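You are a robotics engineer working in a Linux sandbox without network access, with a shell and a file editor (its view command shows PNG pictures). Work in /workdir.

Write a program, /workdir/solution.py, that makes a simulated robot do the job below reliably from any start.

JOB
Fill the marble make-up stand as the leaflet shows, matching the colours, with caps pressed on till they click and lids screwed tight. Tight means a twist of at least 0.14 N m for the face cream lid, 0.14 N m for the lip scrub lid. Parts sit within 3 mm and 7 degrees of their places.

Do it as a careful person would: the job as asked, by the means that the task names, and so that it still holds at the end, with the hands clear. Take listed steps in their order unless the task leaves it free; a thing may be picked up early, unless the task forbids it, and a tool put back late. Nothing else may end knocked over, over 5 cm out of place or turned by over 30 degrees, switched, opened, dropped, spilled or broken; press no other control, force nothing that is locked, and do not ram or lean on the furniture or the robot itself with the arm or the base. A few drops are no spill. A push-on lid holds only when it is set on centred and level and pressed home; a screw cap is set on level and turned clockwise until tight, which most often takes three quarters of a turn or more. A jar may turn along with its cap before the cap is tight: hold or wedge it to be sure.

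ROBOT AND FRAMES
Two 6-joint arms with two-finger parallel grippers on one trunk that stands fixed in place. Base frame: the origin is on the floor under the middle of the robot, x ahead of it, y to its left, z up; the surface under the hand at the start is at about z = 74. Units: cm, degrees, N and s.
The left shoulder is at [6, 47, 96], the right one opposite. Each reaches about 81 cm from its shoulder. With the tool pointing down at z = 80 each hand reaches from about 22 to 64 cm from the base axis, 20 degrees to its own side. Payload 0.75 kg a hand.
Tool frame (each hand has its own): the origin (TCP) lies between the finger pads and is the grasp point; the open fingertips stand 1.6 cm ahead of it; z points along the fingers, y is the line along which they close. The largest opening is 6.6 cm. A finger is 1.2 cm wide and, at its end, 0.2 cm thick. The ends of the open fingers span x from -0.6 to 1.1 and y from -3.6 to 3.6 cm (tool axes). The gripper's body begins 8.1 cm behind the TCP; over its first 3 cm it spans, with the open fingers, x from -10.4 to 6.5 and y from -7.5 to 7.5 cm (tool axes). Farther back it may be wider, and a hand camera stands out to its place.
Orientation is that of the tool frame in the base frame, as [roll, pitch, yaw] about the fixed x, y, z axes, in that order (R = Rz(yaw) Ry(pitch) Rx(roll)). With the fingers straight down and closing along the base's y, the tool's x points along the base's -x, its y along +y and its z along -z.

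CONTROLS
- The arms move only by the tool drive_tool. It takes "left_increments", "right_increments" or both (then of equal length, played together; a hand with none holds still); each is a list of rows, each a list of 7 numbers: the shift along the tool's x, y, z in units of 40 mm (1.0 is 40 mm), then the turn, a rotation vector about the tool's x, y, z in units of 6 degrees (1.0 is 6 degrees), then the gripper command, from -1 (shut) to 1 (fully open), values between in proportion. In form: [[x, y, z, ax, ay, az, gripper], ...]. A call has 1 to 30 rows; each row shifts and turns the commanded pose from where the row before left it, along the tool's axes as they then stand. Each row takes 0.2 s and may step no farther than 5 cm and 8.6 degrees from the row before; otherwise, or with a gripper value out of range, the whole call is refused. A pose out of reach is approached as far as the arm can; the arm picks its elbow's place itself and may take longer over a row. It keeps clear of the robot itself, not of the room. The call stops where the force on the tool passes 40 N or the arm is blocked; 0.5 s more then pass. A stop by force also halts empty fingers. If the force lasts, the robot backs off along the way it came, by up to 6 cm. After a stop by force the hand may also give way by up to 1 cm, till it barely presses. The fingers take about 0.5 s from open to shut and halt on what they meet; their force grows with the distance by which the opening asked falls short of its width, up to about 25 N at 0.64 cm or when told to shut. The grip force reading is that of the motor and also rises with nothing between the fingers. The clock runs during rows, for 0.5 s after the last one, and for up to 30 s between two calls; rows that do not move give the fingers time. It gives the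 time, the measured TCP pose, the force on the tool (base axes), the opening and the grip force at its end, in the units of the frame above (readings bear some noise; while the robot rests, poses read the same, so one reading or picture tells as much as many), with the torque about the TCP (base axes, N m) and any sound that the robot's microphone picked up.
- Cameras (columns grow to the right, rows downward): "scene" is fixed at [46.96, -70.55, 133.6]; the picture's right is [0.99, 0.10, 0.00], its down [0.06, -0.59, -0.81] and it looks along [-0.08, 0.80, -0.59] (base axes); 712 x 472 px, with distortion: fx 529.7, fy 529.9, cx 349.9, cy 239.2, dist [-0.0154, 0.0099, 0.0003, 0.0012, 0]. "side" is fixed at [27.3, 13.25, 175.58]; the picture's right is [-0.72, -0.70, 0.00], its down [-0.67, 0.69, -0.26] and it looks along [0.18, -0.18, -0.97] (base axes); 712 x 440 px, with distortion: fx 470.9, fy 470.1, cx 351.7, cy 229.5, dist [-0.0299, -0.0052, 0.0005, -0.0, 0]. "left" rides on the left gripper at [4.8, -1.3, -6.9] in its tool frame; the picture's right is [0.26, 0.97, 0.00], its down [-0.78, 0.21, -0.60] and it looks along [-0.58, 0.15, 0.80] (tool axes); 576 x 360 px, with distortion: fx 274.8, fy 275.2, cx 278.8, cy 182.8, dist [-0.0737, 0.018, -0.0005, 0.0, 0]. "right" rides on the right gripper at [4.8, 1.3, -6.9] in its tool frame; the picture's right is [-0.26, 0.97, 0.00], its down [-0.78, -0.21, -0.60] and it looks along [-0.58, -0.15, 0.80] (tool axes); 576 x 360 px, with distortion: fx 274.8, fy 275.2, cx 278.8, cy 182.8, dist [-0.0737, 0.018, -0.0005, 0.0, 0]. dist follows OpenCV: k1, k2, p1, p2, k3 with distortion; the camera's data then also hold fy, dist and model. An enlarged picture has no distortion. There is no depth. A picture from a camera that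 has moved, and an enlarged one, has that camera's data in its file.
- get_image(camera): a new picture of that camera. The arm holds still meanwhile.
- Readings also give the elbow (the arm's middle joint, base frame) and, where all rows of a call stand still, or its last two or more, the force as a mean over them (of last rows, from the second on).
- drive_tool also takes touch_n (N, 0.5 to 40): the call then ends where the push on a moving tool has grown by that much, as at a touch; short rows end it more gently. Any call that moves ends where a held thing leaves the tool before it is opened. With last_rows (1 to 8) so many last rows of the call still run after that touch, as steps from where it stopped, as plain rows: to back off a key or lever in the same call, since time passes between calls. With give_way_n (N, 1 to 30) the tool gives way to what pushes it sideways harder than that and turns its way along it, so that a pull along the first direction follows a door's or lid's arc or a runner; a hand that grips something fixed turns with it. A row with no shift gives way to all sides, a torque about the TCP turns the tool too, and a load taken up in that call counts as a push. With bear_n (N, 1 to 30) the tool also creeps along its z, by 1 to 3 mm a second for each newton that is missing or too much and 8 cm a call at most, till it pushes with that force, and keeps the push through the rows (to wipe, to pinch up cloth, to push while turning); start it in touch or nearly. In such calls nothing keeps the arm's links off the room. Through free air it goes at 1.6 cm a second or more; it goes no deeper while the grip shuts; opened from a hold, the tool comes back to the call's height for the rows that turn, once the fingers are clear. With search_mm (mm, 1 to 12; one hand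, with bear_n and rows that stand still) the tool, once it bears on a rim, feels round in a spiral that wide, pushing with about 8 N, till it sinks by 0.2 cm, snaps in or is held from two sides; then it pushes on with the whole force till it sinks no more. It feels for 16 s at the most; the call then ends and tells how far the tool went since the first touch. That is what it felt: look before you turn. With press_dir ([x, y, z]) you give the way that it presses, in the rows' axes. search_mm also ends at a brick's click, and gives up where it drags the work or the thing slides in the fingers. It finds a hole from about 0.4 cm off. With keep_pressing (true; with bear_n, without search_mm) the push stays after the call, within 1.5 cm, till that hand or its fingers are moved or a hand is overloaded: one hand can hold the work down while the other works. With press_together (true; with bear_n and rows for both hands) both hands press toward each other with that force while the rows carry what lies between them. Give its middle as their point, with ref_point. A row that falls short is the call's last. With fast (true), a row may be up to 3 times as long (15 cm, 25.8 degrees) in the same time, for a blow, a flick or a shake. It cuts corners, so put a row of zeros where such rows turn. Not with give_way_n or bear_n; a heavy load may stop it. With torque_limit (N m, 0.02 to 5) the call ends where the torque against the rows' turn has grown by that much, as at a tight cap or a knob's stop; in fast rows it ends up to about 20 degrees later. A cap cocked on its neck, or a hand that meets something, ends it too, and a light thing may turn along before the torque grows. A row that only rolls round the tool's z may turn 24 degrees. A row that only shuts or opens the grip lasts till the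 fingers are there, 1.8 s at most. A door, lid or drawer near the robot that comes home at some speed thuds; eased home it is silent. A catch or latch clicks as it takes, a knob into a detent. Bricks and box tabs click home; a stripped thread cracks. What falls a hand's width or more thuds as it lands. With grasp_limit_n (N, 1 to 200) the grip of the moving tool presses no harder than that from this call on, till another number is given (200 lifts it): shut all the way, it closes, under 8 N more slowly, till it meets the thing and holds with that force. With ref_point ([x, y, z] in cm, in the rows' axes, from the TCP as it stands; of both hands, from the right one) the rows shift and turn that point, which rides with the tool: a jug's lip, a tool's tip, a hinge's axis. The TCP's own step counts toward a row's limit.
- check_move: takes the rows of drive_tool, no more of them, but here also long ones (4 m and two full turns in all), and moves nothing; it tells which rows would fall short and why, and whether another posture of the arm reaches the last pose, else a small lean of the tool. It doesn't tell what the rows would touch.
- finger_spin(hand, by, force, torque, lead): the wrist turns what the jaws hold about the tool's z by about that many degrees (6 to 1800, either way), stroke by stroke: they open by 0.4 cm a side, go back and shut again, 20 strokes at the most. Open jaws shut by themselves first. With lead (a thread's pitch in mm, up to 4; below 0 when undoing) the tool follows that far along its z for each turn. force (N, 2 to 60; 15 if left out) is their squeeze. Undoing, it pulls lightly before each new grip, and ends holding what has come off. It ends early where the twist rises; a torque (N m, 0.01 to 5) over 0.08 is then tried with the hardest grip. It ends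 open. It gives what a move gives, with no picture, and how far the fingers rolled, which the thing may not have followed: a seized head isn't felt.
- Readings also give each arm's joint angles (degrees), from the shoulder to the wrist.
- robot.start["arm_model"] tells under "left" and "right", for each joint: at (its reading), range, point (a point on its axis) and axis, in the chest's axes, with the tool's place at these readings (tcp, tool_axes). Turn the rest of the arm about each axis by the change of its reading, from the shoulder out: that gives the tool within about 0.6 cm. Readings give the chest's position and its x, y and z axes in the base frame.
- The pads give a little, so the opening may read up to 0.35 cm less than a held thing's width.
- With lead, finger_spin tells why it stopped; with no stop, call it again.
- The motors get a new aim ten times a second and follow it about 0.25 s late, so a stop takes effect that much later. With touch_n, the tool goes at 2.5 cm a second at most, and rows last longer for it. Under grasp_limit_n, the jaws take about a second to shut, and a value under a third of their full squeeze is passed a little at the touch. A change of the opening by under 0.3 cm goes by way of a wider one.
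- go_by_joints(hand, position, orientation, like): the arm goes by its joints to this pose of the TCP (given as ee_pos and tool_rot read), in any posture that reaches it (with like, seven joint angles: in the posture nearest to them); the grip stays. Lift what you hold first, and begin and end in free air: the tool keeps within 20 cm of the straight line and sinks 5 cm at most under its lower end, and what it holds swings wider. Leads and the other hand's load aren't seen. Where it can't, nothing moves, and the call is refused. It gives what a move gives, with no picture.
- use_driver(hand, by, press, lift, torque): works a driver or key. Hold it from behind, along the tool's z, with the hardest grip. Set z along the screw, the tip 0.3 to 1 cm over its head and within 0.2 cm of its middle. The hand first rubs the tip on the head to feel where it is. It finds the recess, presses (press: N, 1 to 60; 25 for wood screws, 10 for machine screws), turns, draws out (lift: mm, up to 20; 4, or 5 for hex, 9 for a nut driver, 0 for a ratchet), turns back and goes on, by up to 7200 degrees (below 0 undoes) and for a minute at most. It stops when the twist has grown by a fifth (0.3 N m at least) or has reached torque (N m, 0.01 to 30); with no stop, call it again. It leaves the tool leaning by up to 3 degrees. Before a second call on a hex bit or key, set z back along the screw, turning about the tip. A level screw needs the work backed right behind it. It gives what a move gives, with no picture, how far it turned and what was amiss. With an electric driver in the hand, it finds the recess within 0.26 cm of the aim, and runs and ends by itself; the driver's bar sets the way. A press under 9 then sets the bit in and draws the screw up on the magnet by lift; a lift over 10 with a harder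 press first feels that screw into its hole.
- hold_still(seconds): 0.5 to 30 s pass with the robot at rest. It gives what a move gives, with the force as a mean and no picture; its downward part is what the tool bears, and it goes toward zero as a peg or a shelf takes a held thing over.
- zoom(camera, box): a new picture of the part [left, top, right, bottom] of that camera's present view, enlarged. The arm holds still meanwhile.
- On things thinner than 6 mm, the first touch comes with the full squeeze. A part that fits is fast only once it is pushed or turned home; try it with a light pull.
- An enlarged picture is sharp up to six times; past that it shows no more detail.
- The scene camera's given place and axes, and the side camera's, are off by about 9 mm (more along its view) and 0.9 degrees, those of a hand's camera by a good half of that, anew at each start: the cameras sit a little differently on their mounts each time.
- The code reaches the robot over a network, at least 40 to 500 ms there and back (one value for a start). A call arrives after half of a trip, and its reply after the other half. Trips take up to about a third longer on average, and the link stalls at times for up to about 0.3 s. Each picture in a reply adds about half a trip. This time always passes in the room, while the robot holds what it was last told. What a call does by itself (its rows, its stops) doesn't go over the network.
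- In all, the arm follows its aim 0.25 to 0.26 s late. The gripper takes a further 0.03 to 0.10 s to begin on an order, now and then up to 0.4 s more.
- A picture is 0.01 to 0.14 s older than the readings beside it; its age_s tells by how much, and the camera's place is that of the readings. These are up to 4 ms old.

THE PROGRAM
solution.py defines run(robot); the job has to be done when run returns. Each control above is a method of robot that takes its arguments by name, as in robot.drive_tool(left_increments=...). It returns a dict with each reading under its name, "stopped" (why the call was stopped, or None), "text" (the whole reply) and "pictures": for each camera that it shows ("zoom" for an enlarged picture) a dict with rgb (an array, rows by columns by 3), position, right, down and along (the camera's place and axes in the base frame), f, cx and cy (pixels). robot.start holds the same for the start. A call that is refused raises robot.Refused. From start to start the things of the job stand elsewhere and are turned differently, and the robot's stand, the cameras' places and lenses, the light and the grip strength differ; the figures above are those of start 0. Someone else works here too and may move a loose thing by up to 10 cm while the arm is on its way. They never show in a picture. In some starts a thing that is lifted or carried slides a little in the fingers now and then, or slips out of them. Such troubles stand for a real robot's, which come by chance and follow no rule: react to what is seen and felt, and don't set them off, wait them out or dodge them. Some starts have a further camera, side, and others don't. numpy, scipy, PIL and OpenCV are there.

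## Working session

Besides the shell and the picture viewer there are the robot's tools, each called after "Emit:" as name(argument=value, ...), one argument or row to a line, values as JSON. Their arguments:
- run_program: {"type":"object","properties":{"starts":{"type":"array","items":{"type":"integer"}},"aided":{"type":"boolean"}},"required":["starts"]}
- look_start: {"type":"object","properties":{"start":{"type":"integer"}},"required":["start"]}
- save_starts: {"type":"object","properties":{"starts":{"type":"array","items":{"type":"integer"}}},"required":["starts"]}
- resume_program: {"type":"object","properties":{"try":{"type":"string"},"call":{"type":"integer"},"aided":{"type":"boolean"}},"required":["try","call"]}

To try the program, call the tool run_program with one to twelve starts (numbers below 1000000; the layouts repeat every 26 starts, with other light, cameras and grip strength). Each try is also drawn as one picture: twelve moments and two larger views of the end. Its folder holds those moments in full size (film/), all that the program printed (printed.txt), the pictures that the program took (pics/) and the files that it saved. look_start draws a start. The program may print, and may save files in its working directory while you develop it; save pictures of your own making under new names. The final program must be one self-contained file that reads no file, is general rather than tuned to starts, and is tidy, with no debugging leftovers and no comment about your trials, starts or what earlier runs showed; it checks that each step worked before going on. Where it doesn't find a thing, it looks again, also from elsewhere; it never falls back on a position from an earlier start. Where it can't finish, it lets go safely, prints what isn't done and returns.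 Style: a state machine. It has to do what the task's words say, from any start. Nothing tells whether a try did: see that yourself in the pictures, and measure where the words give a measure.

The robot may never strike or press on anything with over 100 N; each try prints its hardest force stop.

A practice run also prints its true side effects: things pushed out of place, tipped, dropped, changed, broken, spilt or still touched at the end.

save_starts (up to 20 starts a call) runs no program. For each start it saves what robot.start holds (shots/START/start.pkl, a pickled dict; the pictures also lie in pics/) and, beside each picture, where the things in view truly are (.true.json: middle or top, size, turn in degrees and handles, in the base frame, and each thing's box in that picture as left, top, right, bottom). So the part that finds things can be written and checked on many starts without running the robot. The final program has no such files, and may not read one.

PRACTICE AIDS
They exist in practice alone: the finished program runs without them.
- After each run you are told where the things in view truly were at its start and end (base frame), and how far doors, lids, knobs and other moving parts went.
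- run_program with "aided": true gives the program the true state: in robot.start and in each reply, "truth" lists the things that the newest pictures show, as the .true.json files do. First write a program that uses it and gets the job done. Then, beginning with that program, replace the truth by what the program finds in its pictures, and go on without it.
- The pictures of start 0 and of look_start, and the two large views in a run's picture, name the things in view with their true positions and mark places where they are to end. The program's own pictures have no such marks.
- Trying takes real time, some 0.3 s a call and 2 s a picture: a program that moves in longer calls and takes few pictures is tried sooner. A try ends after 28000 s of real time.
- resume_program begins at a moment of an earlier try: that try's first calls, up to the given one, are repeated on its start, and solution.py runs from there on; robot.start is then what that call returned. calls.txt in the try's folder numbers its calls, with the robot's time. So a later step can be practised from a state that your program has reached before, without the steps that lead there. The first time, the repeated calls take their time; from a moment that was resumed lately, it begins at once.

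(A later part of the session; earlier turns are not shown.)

```bash
cd /workdir && ls && ls runs | tail -5 && wc -l src/* && cat build.sh && ls runs/015_start1 && cut -c1-220 runs/015_start1/printed.txt | grep -v '^\s*$' | head -150
```

```text
__pycache__
an1.py
an10.py
an11.py
an12.py
an13.py
an14.py
an15.py
an16.py
an17.py
an18.py
an19.py
an2.py
an20.py
an21.py
an22.py
an3.py
an30.py
an31.py
an32.py
an33.py
an4.py
an5.py
an6.py
an7.py
an8.py
an9.py
build.sh
cols.pkl
dev.py
exp
fits.pkl
fits2.pkl
lg.py
mont.py
pics
runs
shots
solution.py
src
start0
tab.py
top.npy
011_start1
012_start1
013_start1
014_start1
015_start1
   15 src/00_head.py
   91 src/10_geometry.py
   85 src/20_shapes.py
  277 src/30_vision.py
   53 src/40_kinematics.py
  210 src/50_arm.py
  113 src/55_stand.py
  230 src/60_scene.py
   57 src/65_sighting.py
  195 src/70_plan.py
  434 src/80_job.py
 1760 total
#!/bin/bash
cd /workdir
if [ "$1" = final ]; then cat src/*.py | grep -v 'DEBUG\.' > solution.py; else cat src/*.py exp/debug.py "$@" > solution.py; fi
python3 -m py_compile solution.py && wc -l solution.py
calls.txt
d001_seen_red_lipstick.jpg
d002_seen_red_lipstick.jpg
d003_seen_red_lipstick.jpg
d004_held_red_lipstick.jpg
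d005_held_red_lipstick.jpg
d006_seat_red_lipstick.jpg
d007_seen_orange_lipstick.jpg
d008_seen_orange_lipstick.jpg
d009_seen_orange_lipstick.jpg
d010_held_orange_lipstick.jpg
d011_held_orange_lipstick.jpg
d012_seat_orange_lipstick.jpg
d013_seen_pink_lipstick.jpg
d014_seen_pink_lipstick.jpg
d015_seen_pink_lipstick.jpg
d016_held_pink_lipstick.jpg
d017_held_pink_lipstick.jpg
d018_seat_pink_lipstick.jpg
d019_seen_purple_lipstick.jpg
d020_seen_purple_lipstick.jpg
d021_seen_purple_lipstick.jpg
d022_held_purple_lipstick.jpg
d023_held_purple_lipstick.jpg
d024_seen_purple_lipstick.jpg
d025_seen_purple_lipstick.jpg
d026_seen_purple_lipstick.jpg
d027_held_purple_lipstick.jpg
d028_held_purple_lipstick.jpg
d029_seat_purple_lipstick.jpg
d030_seen_brown_lipstick.jpg
d031_seen_brown_lipstick.jpg
d032_seen_brown_lipstick.jpg
d033_held_brown_lipstick.jpg
d034_held_brown_lipstick.jpg
d035_seen_brown_lipstick.jpg
d036_seen_brown_lipstick.jpg
d037_seen_brown_lipstick.jpg
d038_held_brown_lipstick.jpg
d039_held_brown_lipstick.jpg
d040_seat_brown_lipstick.jpg
d041_seen_red_cap.jpg
d042_seen_red_cap.jpg
d043_seen_red_cap.jpg
d044_held_red_cap.jpg
d045_held_red_cap.jpg
d046_seen_red_cap.jpg
d047_seen_red_cap.jpg
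d048_seen_red_cap.jpg
d049_held_red_cap.jpg
d050_held_red_cap.jpg
d051_held_red_cap.jpg
d052_seat_red_cap.jpg
d053_seen_orange_cap.jpg
d054_seen_orange_cap.jpg
d055_seen_orange_cap.jpg
d056_held_orange_cap.jpg
d057_held_orange_cap.jpg
d058_seen_orange_cap.jpg
d059_seen_orange_cap.jpg
d060_seen_orange_cap.jpg
d061_held_orange_cap.jpg
d062_held_orange_cap.jpg
d063_seat_orange_cap.jpg
d064_seen_pink_cap.jpg
d065_seen_pink_cap.jpg
d066_seen_pink_cap.jpg
d067_held_pink_cap.jpg
d068_held_pink_cap.jpg
d069_seat_pink_cap.jpg
d070_seen_purple_cap.jpg
d071_seen_purple_cap.jpg
d072_seen_purple_cap.jpg
d073_held_purple_cap.jpg
d074_held_purple_cap.jpg
d075_seat_purple_cap.jpg
d076_seen_brown_cap.jpg
d077_seen_brown_cap.jpg
d078_seen_brown_cap.jpg
d079_held_brown_cap.jpg
d080_held_brown_cap.jpg
d081_seat_brown_cap.jpg
d082_seen_teal_pot.jpg
d083_seen_teal_pot.jpg
d084_seen_teal_pot.jpg
d085_held_teal_pot.jpg
d086_held_teal_pot.jpg
d087_seen_teal_pot.jpg
d088_seen_teal_pot.jpg
d089_seen_teal_pot.jpg
d090_held_teal_pot.jpg
d091_held_teal_pot.jpg
d092_seat_teal_pot.jpg
d093_seen_yellow_pot.jpg
d094_seen_yellow_pot.jpg
d095_seen_yellow_pot.jpg
d096_held_yellow_pot.jpg
d097_held_yellow_pot.jpg
d098_seat_yellow_pot.jpg
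d099_seen_teal_lid.jpg
d100_seen_teal_lid.jpg
d101_seen_teal_lid.jpg
d102_held_teal_lid.jpg
d103_held_teal_lid.jpg
d104_seat_teal_lid.jpg
d105_seen_yellow_lid.jpg
d106_seen_yellow_lid.jpg
d107_seen_yellow_lid.jpg
d108_held_yellow_lid.jpg
d109_held_yellow_lid.jpg
d110_seat_yellow_lid.jpg
d111_seen_brush.jpg
d112_seen_brush.jpg
d113_seen_brush.jpg
d114_held_brush.jpg
d115_held_brush.jpg
d116_seat_brush.jpg
film
film.png
pics
printed.txt
solution.py
    found purple cap 0.87 [ 42.4 -22.2  76. ] lean 0 err 0.33 TRUE [42.1, -22.3, 75.9] foot 74.0 tilt 0 yaw -70.0
    found red cap 0.84 [ 55.  -22.2  76. ] lean 0 err 0.36 TRUE [54.7, -22.4, 75.9] foot 74.0 tilt 0 yaw -97.0
    found pink cap 0.83 [ 36.7 -17.1  76. ] lean 0 err 0.37 TRUE [36.4, -17.2, 75.9] foot 74.0 tilt 0 yaw -85.0
    found yellow lid 0.79 [ 58.2 -30.3  74.8] lean 0 err 0.54 TRUE [57.8, -30.6, 74.7] foot 74.0 tilt 0 yaw -89.0
    found orange cap 0.75 [ 41.7 -15.5  75.9] lean 0 err 0.32 TRUE [41.4, -15.6, 75.9] foot 74.0 tilt 0 yaw -62.0
    found brown cap 0.72 [ 48.8 -15.5  76. ] lean 0 err 0.40 TRUE [48.4, -15.7, 75.9] foot 74.0 tilt 0 yaw -84.0
    found teal pot 0.71 [ 59.9 -17.9  75.9] lean 0 err 0.57 TRUE [59.5, -18.3, 75.8] foot 74.0 tilt 0 yaw -85.0
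    found brush 0.68 [ 65.7 -16.2  78.2] lean 0 err 0.42 TRUE [65.3, -16.4, 78.1] foot 74.0 tilt 0 yaw -78.0
== t=194.9 real=271 PICK red lipstick at [50.5 24.3 74.1] left cost 2.4 tilt 10 grip 4.3 halt None
    seen 0.67 [ 0.2  0.5 -0. ] d1
    seen 0.78 [ 0.2  0.  -0.3] d2
    seen 0.83 [0.  0.3 0.4] d3
    shut  op 1.29 push 4.7 TRUE [50.3, 24.2, 77.1] foot 74.0 tilt 0 yaw -85.0 
    held stand [-0.2  0.4] slip [0.6 0.1 0.3] [ 0.2 -0.1  0.9] 200/200 52/54 101/101 64/65 lean 0.1 err [0.1 0.6 0.2] truetilt 0 d4
    held stand [-0.1  0. ] slip [-0.2 -0.1  0.4] [0.2 0.6 1.3] 213/213 49/53 136/136 69/71 lean 0.2 err [-0.6  0.4 -0.6] truetilt 0 d5
    gate [-0.3 -0.4 19.2] op 1.29 push 3.0 TRUE [58.5, 15.9, 80.6] foot 77.4 tilt 0 yaw -74.0 
    down [ 0.4  0.1 -0.4] op 1.29 push 7.3 TRUE [58.5, 15.9, 78.6] foot 75.5 tilt 0 yaw -75.0 
    away  op 2.98 push -1.9 TRUE [58.5, 15.9, 78.7] foot 75.5 tilt 0 yaw -75.0 
    seat 0.83 [-0.3  1.1  0.5] lean 1.4 d6
== t=276.4 real=390 PICK orange lipstick at [36.8 36.1 74. ] left cost 4.8 tilt 15 grip 4.3 halt None
    seen 0.72 [ 0.  -0.9 -0.2] d7
    seen 0.76 [0.2 0.3 0.5] d8
    seen 0.82 [0.1 0.3 0.9] d9
    shut  op 1.3 push 3.2 TRUE [36.5, 36.0, 77.2] foot 74.0 tilt 1 yaw -80.0 
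    held stand [ 0.4 -0.4] slip [ 0.5 -0.  -0.1] [ 0.4 -0.2 -0.6] 171/171 53/58 207/207 63/66 lean 1.3 err [0.6 0.  0.2] truetilt 1 d10
    held stand [-0.   0.1] slip [ 0.2 -0.2 -0.1] [-0.2  0.2 -0.9] 169/192 58/58 257/258 70/70 lean 0.1 err [ 0.  -0.  -0.2] truetilt 0 d11
    gate [-0.3  0.3 18.2] op 1.3 push 2.6 TRUE [57.9, 10.9, 80.4] foot 77.3 tilt 0 yaw -50.0 
    down [ 0.7 -0.1 -0.3] op 1.3 push 6.8 TRUE [58.0, 10.9, 78.6] foot 75.5 tilt 0 yaw -51.0 
    away  op 3.01 push -0.3 TRUE [57.9, 11.0, 78.7] foot 75.5 tilt 0 yaw -51.0 
    seat 0.85 [-0.7  0.6  0.7] lean 1.5 d12
== t=357.1 real=517 PICK pink lipstick at [46.8 26.7 74.1] left cost 5.6 tilt 30 grip 4.3 halt None
    seen None [-0.6  0.1 -0. ] d13
    seen 0.85 [-0.4  0.5 -0. ] d14
    seen 0.87 [ 0.3  0.2 -0.7] d15
    shut  op 1.29 push 1.6 TRUE [46.6, 26.6, 77.2] foot 74.0 tilt 0 yaw -94.0 
    held stand [-0.9  0.1] slip [-0.3  0.2 -0.7] [0.1 0.1 0. ] 37/37 67/74 218/219 68/69 lean 0.8 err [ 0.   0.1 -0.3] truetilt 1 d16
    held stand [ 0.  -0.1] slip [ 0.1  0.1 -0.1] [ 0.1 -0.2 -0.4] 120/120 67/75 241/243 71/71 lean 0.9 err [-0.3 -0.3 -0.3] truetilt 1 d17
    gate [-1.6  2.3 15. ] op 1.29 push 1.5 TRUE [57.3, 6.2, 80.1] foot 77.0 tilt 1 yaw -147.0 
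    down [ 0.6 -0.1  0. ] op 1.29 push 6.6 TRUE [57.5, 6.0, 78.6] foot 75.5 tilt 0 yaw -148.0 
    away  op 2.98 push -3.8 TRUE [57.5, 6.0, 78.7] foot 75.5 tilt 0 yaw -148.0 
    seat 0.84 [-0.1  0.6  0.9] lean 0.2 d18
== t=444.4 real=647 PICK purple lipstick at [55.7 27.9 74.1] left cost 6.7 tilt 10 grip 4.3 halt (array([34.5,  3. , 74. ]), 0)
    seen 0.67 [-0.1  0.5  0. ] d19
    seen 0.81 [ 0.2 -0.  -0. ] d20
    seen 0.86 [ 0.3  0.1 -0.1] d21
    shut  op 1.29 push 4.4 TRUE [55.5, 27.8, 77.2] foot 74.0 tilt 1 yaw -111.0 
    held stand [0.6 0.2] slip [-0.5  0.1  0.5] [ 0.4  0.7 -0.6] 108/108 51/52 86/116 54/55 lean 0.6 err [ 1.  -0.   0.4] truetilt 1 d22
    held stand [0.4 0.6] slip [ 0.3  0.  -0.2] [-0.3 -0.3 -0.3] 57/60 51/52 51/51 64/68 lean 0.7 err [ 0.3 -1.   0.8] truetilt 1 d23
    gate [-1.2  2.4  3.2] op 1.29 push 2.0 TRUE [34.0, 3.1, 77.4] foot 74.2 tilt 0 yaw -164.0 
    down [ 2.  -2.5  0.7] op 1.29 push 7.5 TRUE [34.3, 2.7, 77.2] foot 74.0 tilt 1 yaw -164.0 
    away  op 2.99 push -6.1 TRUE [34.4, 2.5, 77.2] foot 74.0 tilt 0 yaw -164.0 
== t=514.2 real=743 PICK purple lipstick at [34.5  3.  74. ] right cost 4.4 tilt 35 grip 4.3 halt None
    seen None [0. 0. 0.] d24
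    seen 0.86 [ 2.2 -3.  -0.3] d25
    seen 0.88 [ 0.4 -1.2  0.8] d26
    shut  op 1.28 push 2.9 TRUE [34.4, 2.6, 77.2] foot 74.0 tilt 0 yaw -164.0 
    held stand [0.3 0.5] slip [ 0.6 -0.1 -0.2] [ 0.1 -1.   0. ] 39/39 79/87 210/210 61/64 lean 1.0 err [ 0.2 -0.2  0.1] truetilt 0 d27
    held stand [0.1 0.1] slip [-0.2  0.   0.3] [ 0.2  0.5 -0. ] 94/94 80/87 258/258 65/66 lean 0.0 err [0.4 0.3 0. ] truetilt 0 d28
    gate [-0.3 -0.6 16.8] op 1.28 push 2.0 TRUE [56.9, 1.0, 80.4] foot 77.2 tilt 1 yaw 141.0 
    down [ 0.6 -0.  -0.5] op 1.28 push 8.0 TRUE [56.9, 1.1, 78.6] foot 75.5 tilt 0 yaw 140.0 
    away  op 2.97 push -4.7 TRUE [56.9, 1.0, 78.7] foot 75.5 tilt 0 yaw 141.0 
    seat 0.83 [0.8 1.  0.9] lean 1.9 d29
== t=594.8 real=877 PICK brown lipstick at [36.3 30.5 74. ] left cost 5.0 tilt 0 grip 4.3 halt (array([34.5,  3. , 74. ]), 0)
    seen 0.67 [0.2 0.3 0. ] d30
    seen 0.72 [-0.1  0.3  0.4] d31
    seen 0.77 [-0.1  0.   0.5] d32
    shut  op 1.29 push 4.3 TRUE [35.9, 30.3, 77.1] foot 74.0 tilt 0 yaw -91.0 
    held stand [ 0.2 -0.4] slip [-0.4  0.1  2.2] [0.  0.2 0.2] 104/105 40/41 81/99 53/58 lean 1.0 err [ 1.  -0.6  0.3] truetilt 1 d33
    held stand [-0.1 -0.4] slip [ 0.3 -0.  -0.1] [-0.  -0.1 -0.3] 61/64 39/41 52/52 71/71 lean 0.5 err [ 0.1 -0.2  1. ] truetilt 1 d34
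    gate [ 1.2 -1.   4.1] op 1.29 push 2.3 TRUE [34.3, 2.8, 77.5] foot 74.3 tilt 0 yaw -107.0 
    down [ 0.4 -0.4  0.7] op 1.29 push 10.9 TRUE [34.2, 2.8, 77.1] foot 74.0 tilt 0 yaw -107.0 
    away  op 2.98 push -5.4 TRUE [34.0, 2.9, 77.2] foot 74.0 tilt 0 yaw -107.0 
== t=668.2 real=992 PICK brown lipstick at [34.5  3.  74. ] right cost 3.0 tilt 25 grip 4.3 halt None
    seen None [-1.6 -0.7 -0. ] d35
    seen 0.73 [-1.1  0.  -0.1] d36
    seen 0.75 [ 0.1 -0.3  0.4] d37
    shut  op 1.28 push 2.6 TRUE [33.8, 2.9, 77.2] foot 74.0 tilt 1 yaw -104.0 
    held stand [-0.2 -0. ] slip [ 0.8 -0.2 -0.5] [-0.6  0.1  1.6] 163/164 59/72 146/146 50/67 lean 2.2 err [0.5 0.1 0.7] truetilt 2 d38
    held stand [0.  0.1] slip [0.4 0.1 0.3] [ 0.1  0.  -0. ] 180/189 63/73 183/183 64/68 lean 0.2 err [-0.5 -0.4 -1.1] truetilt 0 d39
    gate [ 0.4  0.1 16.9] op 1.27 push 1.4 TRUE [56.4, -3.9, 80.3] foot 77.1 tilt 1 yaw -138.0 
    down [ 0.4 -0.3  0.4] op 1.27 push 6.9 TRUE [56.4, -3.9, 78.7] foot 75.5 tilt 1 yaw -138.0 
    away  op 2.98 push -5.3 TRUE [56.4, -3.9, 78.7] foot 75.5 tilt 0 yaw -138.0 
    seat 0.78 [-0.   1.   0.5] lean 1.2 d40
== t=746.7 real=1140 PICK red cap at [ 55.  -22.2  74.1] right cost 4.6 tilt 15 grip 2.7 halt (array([37.5,  0. , 74. ]), 0)
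    seen 0.88 [ 0.2  0.4 -0.1] d41
    seen 0.91 [ 0.3 -0.3  0.1] d42
    seen 0.89 [ 0.1 -0.3  0.1] d43
    shut  op 1.85 push 3.8 TRUE [54.7, -22.4, 75.9] foot 74.0 tilt 0 yaw -96.0 
    held stand [ 0.4 -0.5] slip [0.1 0.  1. ] [-0.3  0.5 -0.1] 84/87 47/52 99/109 37/44 lean 0.9 err [ 0.8 -0.2  0.9] truetilt 1 d44
    held stand [ 0.2 -0.4] slip [0.2 0.  0.1] [ 0.3 -0.7 -0.5] 70/80 54/54 54/54 50/54 lean 1.1 err [ 0.4 -0.  -0. ] truetilt 1 d45
    gate [-1.  -1.5  3.8] op 1.85 push 3.5 TRUE [37.1, -0.2, 76.3] foot 74.4 tilt 0 yaw -75.0 
    down [ 1.4  0.3 -0.2] op 1.85 push 6.6 TRUE [37.3, 0.0, 75.9] foot 74.0 tilt 1 yaw -75.0 
    away  op 3.47 push -5.0 TRUE [37.2, 0.1, 75.9] foot 74.0 tilt 0 yaw -75.0 
== t=811.7 real=1254 PICK red cap at [37.5  0.  74. ] left cost 2.1 tilt 20 grip 2.7 halt None
    seen 0.87 [ 0.8  1.8 -0.1] d46
    seen 0.93 [0.2 0.2 0.1] d47
    seen 0.91 [-0.2  0.2  0.4] d48
    shut  op 1.86 push 2.5 TRUE [37.4, 0.2, 75.9] foot 74.0 tilt 0 yaw -75.0 
    held stand [ 0.2 -0.7] slip [ 1.  -0.1 -0.5] [ 0.5 -0.5 -0. ] base [-0.   0.8] [-0.2 -0. ] 164/170 52/53 21/28 33/33 49/49 42/47 lean 2.0 err [-0.5 -0.   0.1] truetilt 1 d49
    held stand [ 0.  -0.1] slip [-0.3  0.1 -0. ] [0.1 0.5 0.1] base [-0.   0.4] [0.4 0.1] 160/160 50/53 24/30 38/38 47/48 41/46 lean 0.3 err [ 0.5  0.4 -0.6] truetilt 1 d50
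    gate [ 0.3  0.4 34.8] op 1.86 push 2.6 TRUE [58.6, 15.9, 84.1] foot 82.2 tilt 1 yaw -71.0 
    down [ 2.2 -1.4 19. ] op 1.86 push 10.2 TRUE [58.8, 15.8, 82.5] foot 80.6 tilt 1 yaw -71.0 
    pressed [ 2.2 -1.4 19. ] op 1.86 push 10.2 TRUE [58.8, 15.8, 82.5] foot 80.6 tilt 1 yaw -71.0 
    held stand [-0.1  0.1] slip [0.2 0.  0.4] [ 0.  -0.6  0.6] base [ 0.  -0.5] [ 0.1 -0. ] 149/150 50/52 23/30 31/31 49/49 41/46 lean 1.4 err [ 1.6  0.3 -0.4] truetilt 1 d51
    gate [ 0.1 -0.  34.9] op 1.86 push 2.7 TRUE [58.5, 15.9, 84.1] foot 82.2 tilt 1 yaw -71.0 
    down [ 1.3 -1.3  0.3] op 1.86 push 8.9 TRUE [58.6, 15.8, 80.7] foot 78.8 tilt 1 yaw -71.0 
    pressed [ 1.4 -1.9 -0.7] op 1.82 push 11.9 TRUE [58.6, 15.8, 80.6] foot 78.7 tilt 2 yaw -71.0 snap
    away  op 3.44 push -5.9 TRUE [58.5, 15.9, 80.6] foot 78.7 tilt 0 yaw -71.0 snap
    seat 0.84 [ 2.  -1.3 -0. ] lean 5.2 d52
== t=913.2 real=1408 PICK orange cap at [ 41.7 -15.5  74. ] right cost 6.2 tilt 5 grip 2.7 halt (array([34.5, -3. , 74. ]), 0)
    seen 0.76 [ 0.5  0.5 -0. ] d53
    seen 0.8 [ 0.5  0.1 -0. ] d54
    seen 0.82 [ 0.1 -0.3 -0. ] d55
    shut  op 1.85 push 5.4 TRUE [41.4, -15.5, 75.9] foot 74.0 tilt 0 yaw -62.0 
    held stand [0.5 0.2] slip [ 0.4 -0.   0. ] [-0.2 -0.5  0.3] 37/38 44/49 65/76 37/40 lean 0.7 err [ 1.3 -0.7  0.2] truetilt 1 d56
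    held stand [0.  0.6] slip [-0.  -0.1  0.2] [0.1 0.3 0.1] 29/37 48/48 57/57 47/47 lean 0.4 err [ 1.6 -0.6  0.1] truetilt 1 d57
    gate [-0.7  0.1  3.2] op 1.85 push 2.9 TRUE [34.1, -3.0, 76.2] foot 74.3 tilt 1 yaw -55.0 
    down [0.9 0.1 0.1] op 1.85 push 7.7 TRUE [34.2, -3.0, 75.9] foot 74.0 tilt 0 yaw -55.0 
    away  op 3.43 push -5.5 TRUE [34.2, -3.0, 75.9] foot 74.0 tilt 0 yaw -55.0 
== t=978.0 real=1474 PICK orange cap at [34.5 -3.  74. ] left cost 3.8 tilt 20 grip 2.7 halt None
    seen 0.78 [ 1.   0.9 -0.1] d58
    seen 0.88 [0.1 0.7 0.6] d59
    seen 0.87 [-0.1  0.2  0.2] d60
    shut  op 1.85 push 2.6 TRUE [34.3, -2.9, 75.9] foot 74.0 tilt 0 yaw -56.0 snap
    held stand [0.3 0.3] slip [ 0.5  0.1 -0.1] [ 0.4  0.6 -0.8] base [-0.1  0.1] [ 0.1 -0.3] 155/155 45/51 26/29 67/67 47/48 42/47 lean 1.4 err [ 1.  -0.   0.1] truetilt 1 d61
    held stand [-0.1  0.1] slip [-0.2 -0.   0.5] [-0.1  0.3  0.2] base [0.1 0. ] [ 0.  -0.1] 159/161 47/51 26/29 91/91 47/47 44/47 lean 0.3 err [ 1.5  0.2 -0.9] truetilt 1 d62
    gate [-0.4 -0.6 31.5] op 1.85 push 0.7 TRUE [57.9, 10.9, 83.8] foot 81.9 tilt 1 yaw -52.0 
    down [ 1.1 -0.8  0.6] op 1.85 push 7.1 TRUE [58.1, 10.9, 80.7] foot 78.8 tilt 1 yaw -52.0 
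    pressed [ 0.9 -2.1 -1. ] op 1.85 push 9.2 TRUE [58.0, 10.8, 80.6] foot 78.7 tilt 1 yaw -52.0 snap
    away  op 3.35 push -5.2 TRUE [58.0, 10.9, 80.6] foot 78.7 tilt 0 yaw -53.0 snap
    seat 0.83 [ 1.7 -1.3  0.1] lean 4.8 d63
== t=1059.7 real=1584 PICK pink cap at [ 36.7 -17.1  74.1] left cost 6.8 tilt 40 grip 2.7 halt None
    seen None [0. 0. 0.] d64
    seen 0.92 [ 0.9  1.3 -0.6] d65
    seen 0.83 [ 0.1 -0.2 -0.2] d66
    shut  op 1.84 push 2.2 TRUE [36.4, -17.2, 75.9] foot 74.0 tilt 0 yaw -86.0 snap
    held stand [ 0.4 -0.4] slip [0.5 0.2 0.5] [ 0.1 -0.6 -0.4] base [-0.1  0.5] [-0.6 -0.6] 15/15 41/57 16/17 192/206 63/64 42/47 lean 1.9 err [ 1.6  0.8 -0.2] truetilt 2 d67
    held stand [-0.5  0.1] slip [ 0.2 -0.4 -0.1] [-0.1  1.6  0.9] base [-0.2  0.2] [0.3 0.3] 26/27 46/57 24/27 197/205 55/59 39/46 lean 1.8 err [ 0.9  0.4 -1.1] truetilt 1 d68
    gate [ 0.5  0.3 35.3] op 1.82 push 3.3 TRUE [57.6, 6.1, 84.0] foot 82.1 tilt 0 yaw -21.0 
    down [ 0.1 -1.1  2.7] op 1.82 push 6.9 TRUE [57.6, 5.9, 80.7] foot 78.8 tilt 1 yaw -21.0 
    pressed [ 1.8 -1.4  2. ] op 1.84 push 11.0 TRUE [57.7, 5.9, 80.7] foot 78.7 tilt 1 yaw -21.0 snap
    away  op 3.44 push -5.8 TRUE [57.4, 5.9, 80.6] foot 78.7 tilt 0 yaw -21.0 snap
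    seat 0.83 [ 1.8 -0.4  0.4] lean 4.6 d69
== t=1142.1 real=1722 PICK purple cap at [ 42.4 -22.2  74.1] right cost 5.8 tilt 35 grip 2.7 halt None
    seen None [0. 0. 0.] d70
    seen 0.94 [0.8 0.8 0.1] d71
    seen 0.87 [ 0.2 -0.1  0.2] d72
    shut  op 1.89 push 3.1 TRUE [42.2, -22.4, 75.9] foot 74.0 tilt 0 yaw -70.0 
    held stand [0.5 0.2] slip [ 1.4 -0.3 -0.6] [-0.2  0.3  0.6] base [-0.1  0.4] [-0.1 -0.1] 79/80 43/62 22/26 77/77 41/45 44/47 lean 1.2 err [1.4 0.1 0. ] truetilt 1 d73
    held stand [-0.1 -0. ] slip [-0.1 -0.3  0.1] [-0.2  0.5  0.5] base [-0.1 -0. ] [-0.   0.1] 85/86 41/64 26/29 95/95 45/45 41/47 lean 0.6 err [2.  0.2 0. ] truetilt 1 d74
```

```bash
cd /workdir && cut -c1-200 runs/015_start1/printed.txt | grep -v '^\s*$' | tail -n +150 | grep -v "    seen" | head -120
```

```text
    held stand [-0.1 -0. ] slip [-0.1 -0.3  0.1] [-0.2  0.5  0.5] base [-0.1 -0. ] [-0.   0.1] 85/86 41/64 26/29 95/95 45/45 41/47 lean 0.6 err [2.  0.2 0. ] truetilt 1 d74
    gate [-1.2 -0.6 29.8] op 1.89 push 1.2 TRUE [56.8, 1.0, 83.6] foot 81.7 tilt 1 yaw -126.0 
    down [1.  1.5 0.4] op 1.89 push 7.1 TRUE [57.0, 1.2, 80.7] foot 78.8 tilt 1 yaw -126.0 
    pressed [ 2.2  2.  -1.1] op 1.89 push 9.0 TRUE [57.0, 1.2, 80.6] foot 78.7 tilt 3 yaw -127.0 snap
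    away  op 3.39 push -5.4 TRUE [56.9, 1.0, 80.6] foot 78.7 tilt 0 yaw -127.0 snap
    seat 0.85 [-1.4 -2.   0.1] lean 5.8 d75
== t=1225.2 real=1849 PICK brown cap at [ 48.8 -15.5  74.1] right cost 3.1 tilt 25 grip 2.7 halt None
    shut  op 1.86 push 3.4 TRUE [48.2, -15.7, 75.9] foot 74.0 tilt 0 yaw -84.0 snap
    held stand [-1.   0.1] slip [ 0.1 -0.1  1.2] [-0.4 -0.6  1.6] base [-0.3  0.8] [-0.2  0.1] 153/156 51/58 26/34 15/15 42/48 40/46 lean 1.0 err [1.3 0.4 0.3] truetilt 0 d79
    held stand [-0.1  0.2] slip [-0.3 -0.1  0.1] [-0.1  1.3  0.6] base [-0.1  0.2] [0.2 0.1] 153/158 51/57 25/33 24/24 40/48 39/46 lean 1.5 err [1.1 0.5 0.3] truetilt 1 d80
    gate [ 0.5  0.2 27.2] op 1.86 push 1.4 TRUE [56.5, -3.8, 83.4] foot 81.5 tilt 1 yaw -111.0 
    down [0.3 1.  0.9] op 1.86 push 6.9 TRUE [56.5, -3.8, 80.8] foot 78.8 tilt 1 yaw -111.0 
    pressed [ 1.2  1.2 -0.5] op 1.86 push 10.5 TRUE [56.5, -3.8, 80.6] foot 78.7 tilt 2 yaw -111.0 snap
    away  op 3.45 push -5.6 TRUE [56.4, -4.0, 80.6] foot 78.7 tilt 0 yaw -111.0 snap
    seat 0.77 [-0.5 -2.3  0.4] lean 5.1 d81
== t=1301.1 real=1977 PICK teal pot at [ 59.9 -17.9  74. ] right cost 4.8 tilt 20 grip 2.6 halt (array([37.5,  0. , 74. ]), 0)
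    shut  op 4.13 push 3.7 TRUE [59.5, -18.2, 75.8] foot 74.0 tilt 0 yaw -85.0 snap
    held stand [ 1.2 -0.4] slip [-0.2 -0.1  1.5] [0.5 0.2 0.1] 74/75 132/175 100/110 77/89 lean 1.6 err [ 1.2 -1.   0.6] truetilt 1 d85
    held stand [1.  0.1] slip [-0.2  0.2 -0.1] [-0.   0.3  0.1] 55/70 134/174 56/56 105/119 lean 0.2 err [ 0.8 -0.8  0.1] truetilt 1 d86
    gate [0.5 0.3 3.6] op 4.13 push 2.2 TRUE [37.2, 0.0, 76.2] foot 74.4 tilt 1 yaw -30.0 
    down [ 0.2  0.7 -0.3] op 4.13 push 7.3 TRUE [37.2, 0.0, 75.9] foot 74.0 tilt 1 yaw -29.0 
    away  op 5.59 push -4.8 TRUE [37.2, 0.0, 75.8] foot 74.0 tilt 0 yaw -29.0 
== t=1365.6 real=2066 PICK teal pot at [37.5  0.  74. ] left cost 1.7 tilt 15 grip 2.6 halt None
    shut  op 4.1 push 3.4 TRUE [37.3, 0.2, 75.9] foot 74.0 tilt 0 yaw -29.0 snap
    held stand [ 1.  -0.8] slip [-0.  -0.   1.3] [0.3 0.5 0.1] 128/128 114/168 180/181 79/98 lean 1.5 err [ 0.7  0.  -0.8] truetilt 1 d90
    held stand [-0.1 -0.2] slip [-0.2 -0.1  0.5] [-0.2 -0.2  0.7] 150/152 124/168 213/214 73/103 lean 0.5 err [ 1.9  0.2 -1.4] truetilt 1 d91
    gate [-0.2  0.4 15. ] op 4.1 push 0.8 TRUE [50.9, 14.2, 79.2] foot 77.4 tilt 0 yaw -5.0 
    down [ 0.8  0.5 -0.8] op 4.1 push 7.3 TRUE [51.0, 14.2, 77.7] foot 75.8 tilt 0 yaw -5.0 
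    away  op 5.62 push -4.7 TRUE [51.1, 14.2, 77.6] foot 75.8 tilt 0 yaw -5.0 
    seat 0.8 [ 0.3  0.6 -0.2] lean 0.7 d92
== t=1432.4 real=2175 PICK yellow pot at [61.3 27.7 74. ] left cost 4.2 tilt 25 grip 2.6 halt None
    shut  op 4.11 push 2.0 TRUE [61.2, 27.6, 75.8] foot 74.0 tilt 0 yaw -71.0 
    held stand [-0.7  0. ] slip [0.6 0.1 0.5] [-0.1  0.1 -0.5] 144/148 109/168 230/254 96/106 lean 1.5 err [ 1.  -0.1 -0.3] truetilt 1 d96
    held stand [0.1 0.2] slip [-0.  -0.1  0.4] [0.2 0.2 0.4] 135/139 111/168 247/263 107/117 lean 0.2 err [ 0.6 -0.3 -0.2] truetilt 1 d97
    gate [-0.5  1.3 12.6] op 4.11 push 2.1 TRUE [49.4, -0.6, 78.9] foot 77.1 tilt 0 yaw -6.0 
    down [-0.5 -0.  -0.1] op 4.11 push 6.7 TRUE [49.4, -0.7, 77.7] foot 75.8 tilt 1 yaw -6.0 
    away  op 5.6 push -5.0 TRUE [49.4, -0.7, 77.6] foot 75.8 tilt 0 yaw -6.0 
    seat 0.8 [ 0.6 -0.7  0.8] lean 0.8 d98
== t=1515.5 real=2309 PICK teal lid at [61.8 40.1 74. ] left cost 1.4 tilt 15 grip 1.15 halt None
    shut  op 3.75 push 2.1 TRUE [61.7, 40.0, 74.8] foot 74.0 tilt 0 yaw -87.0 
    held stand [ 0.7 -0.2] slip [-0.2 -0.1 -1.3] [0.4 1.5 0.9] base [0.1 0.4] [-0.3 -0.2] 155/157 67/71 106/121 190/191 56/61 90/140 lean 1.3 err [1.  0.7 0.1] truetilt 1 d102
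    held stand [ 0.  -0.5] slip [ 0.  -0.3  0. ] [-0.8 -0.5 -0. ] base [0.1 0.3] [ 0.2 -0.1] 158/160 60/72 63/64 205/206 48/56 77/92 lean 0.8 err [ 1.  -0.2 -0.5] truetilt 1 d103
    gate [0.2 0.4 9.2] op 3.75 push 3.3 TRUE [51.1, 14.2, 80.3] foot 79.5 tilt 1 yaw -104.0 
    down [0.5 0.  3.3] op 3.75 push 9.1 TRUE [51.1, 14.2, 79.8] foot 79.0 tilt 1 yaw -104.0 
    turn 120 tw 0.14 (78.9, 139.0, 0) 
    turn 240 tw 0.07 (78.8, 21.0, 0) 
    turn 360 tw 0.05 (78.7, -97.0, 0) 
    turn 440 tw 0.17 (78.6, -176.0, 0) 
    turn 443 tw 0.21 (78.6, -178.0, 1) 
    turn 446 tw 0.20 (78.6, 178.0, 0) 
    turn 449 tw 0.26 (78.6, 176.0, 0) 
    turn 450 tw 0.27 (78.6, 175.0, 1) 
    turn 460 tw 0.30 (78.6, 167.0, 0) 
    turn 463 tw 0.30 (78.6, 164.0, 0) 
    turn 466 tw 0.84 (78.6, 164.0, 0) 
    away  op 5.24 push -5.2 TRUE [51.1, 14.2, 79.4] foot 78.6 tilt 0 yaw 164.0 
    seat 0.77 [ 0.   0.4 -0.4] lean 0.9 d104
== t=1768.4 real=2712 PICK yellow lid at [ 58.2 -30.3  74. ] right cost 2.5 tilt 20 grip 1.15 halt None
    shut  op 3.69 push 1.9 TRUE [57.9, -30.7, 74.8] foot 74.0 tilt 0 yaw -89.0 
    held stand [-0.1  0.9] slip [ 0.9 -0.2 -0. ] [-0.8  0.4  0.2] base [-0.6 -0.1] [-0.4  0.1] 113/114 78/79 110/110 194/194 56/57 132/139 lean 0.7 err [1.5 0.1 0.2] truetilt 1 d108
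    held stand [-0.2  0.1] slip [ 0.1  0.1 -0.3] [ 0.6  0.1 -1.4] base [0.1 0.2] [0.2 0.1] 136/137 75/79 61/65 208/208 51/54 87/99 lean 0.9 err [ 1.2  0.3 -0.3] truetilt 1 d109
    gate [-0.2  0.3 10.5] op 3.69 push 2.2 TRUE [49.5, -0.6, 80.5] foot 79.8 tilt 0 yaw -101.0 
    down [ 0.3 -0.3  2.3] op 3.69 push 7.0 TRUE [49.5, -0.7, 79.8] foot 79.0 tilt 0 yaw -101.0 
    turn 120 tw -0.00 (78.9, 142.0, 1) 
    turn 240 tw 0.04 (78.8, 24.0, 0) 
    turn 360 tw 0.05 (78.7, -95.0, 0) 
    turn 400 tw 0.17 (78.7, -135.0, 0) 
    turn 460 tw 0.27 (78.6, 168.0, 1) 
    turn 463 tw 0.77 (78.6, 167.0, 1) 
    away  op 5.23 push -5.1 TRUE [49.5, -0.7, 79.4] foot 78.6 tilt 0 yaw 168.0 
    seat 0.78 [-0.2  0.4 -0.1] lean 0.8 d110
== t=2007.9 real=3035 PICK brush at [ 65.7 -16.2  74.1] right cost 3.5 tilt 35 grip 7.3 halt None
    shut  op 3.1 push 3.5 TRUE [65.3, -16.3, 78.1] foot 74.0 tilt 0 yaw -78.0 
    held stand [ 0.4 -0.4] slip [ 1.3 -0.1 -1. ] [-0.1 -1.1  0.1] 10/11 82/105 221/221 69/75 lean 1.4 err [ 1.4 -0.6 -0.1] truetilt 1 d114
    held stand [-0.2  0.2] slip [-0.3  0.2  1.2] [ 0.1  0.3 -1. ] 90/90 76/105 257/257 66/101 lean 0.8 err [ 1.2  0.1 -0.5] truetilt 1 d115
    gate [-1.5 -1.2 16.3] op 3.1 push 0.7 TRUE [50.1, 6.7, 81.2] foot 77.1 tilt 2 yaw -51.0 
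    down [ 2.2  1.5 -1.1] op 3.1 push 7.2 TRUE [50.3, 6.9, 79.5] foot 75.4 tilt 2 yaw -50.0 
    away  op 4.79 push -1.1 TRUE [50.2, 6.7, 79.5] foot 75.4 tilt 0 yaw -50.0 
    seat 0.81 [0.2 1.3 0.6] lean 2.2 d116
== 2077.2 INSPECT brush TRUE [50.2, 6.7, 79.5] foot 75.4 tilt 0 yaw -50.0
    final red lipstick None
    final orange lipstick None
    final pink lipstick None
    final purple lipstick None
    final brown lipstick None
    final red cap 0.8116951769807751
    final orange cap 0.7789447747192908
    final pink cap 0.8048518212459732
    final purple cap 0.7918672735260723
    final brown cap 0.7330948228667952
    final teal pot 0.3663496775411375
    final yellow pot 0.6057628099296545
    final teal lid 0.7785960531531528
    final yellow lid 0.7799936034692898
    final brush 0.7403796008537026
== 2109.4 FINISH None None
The stand is filled.
```

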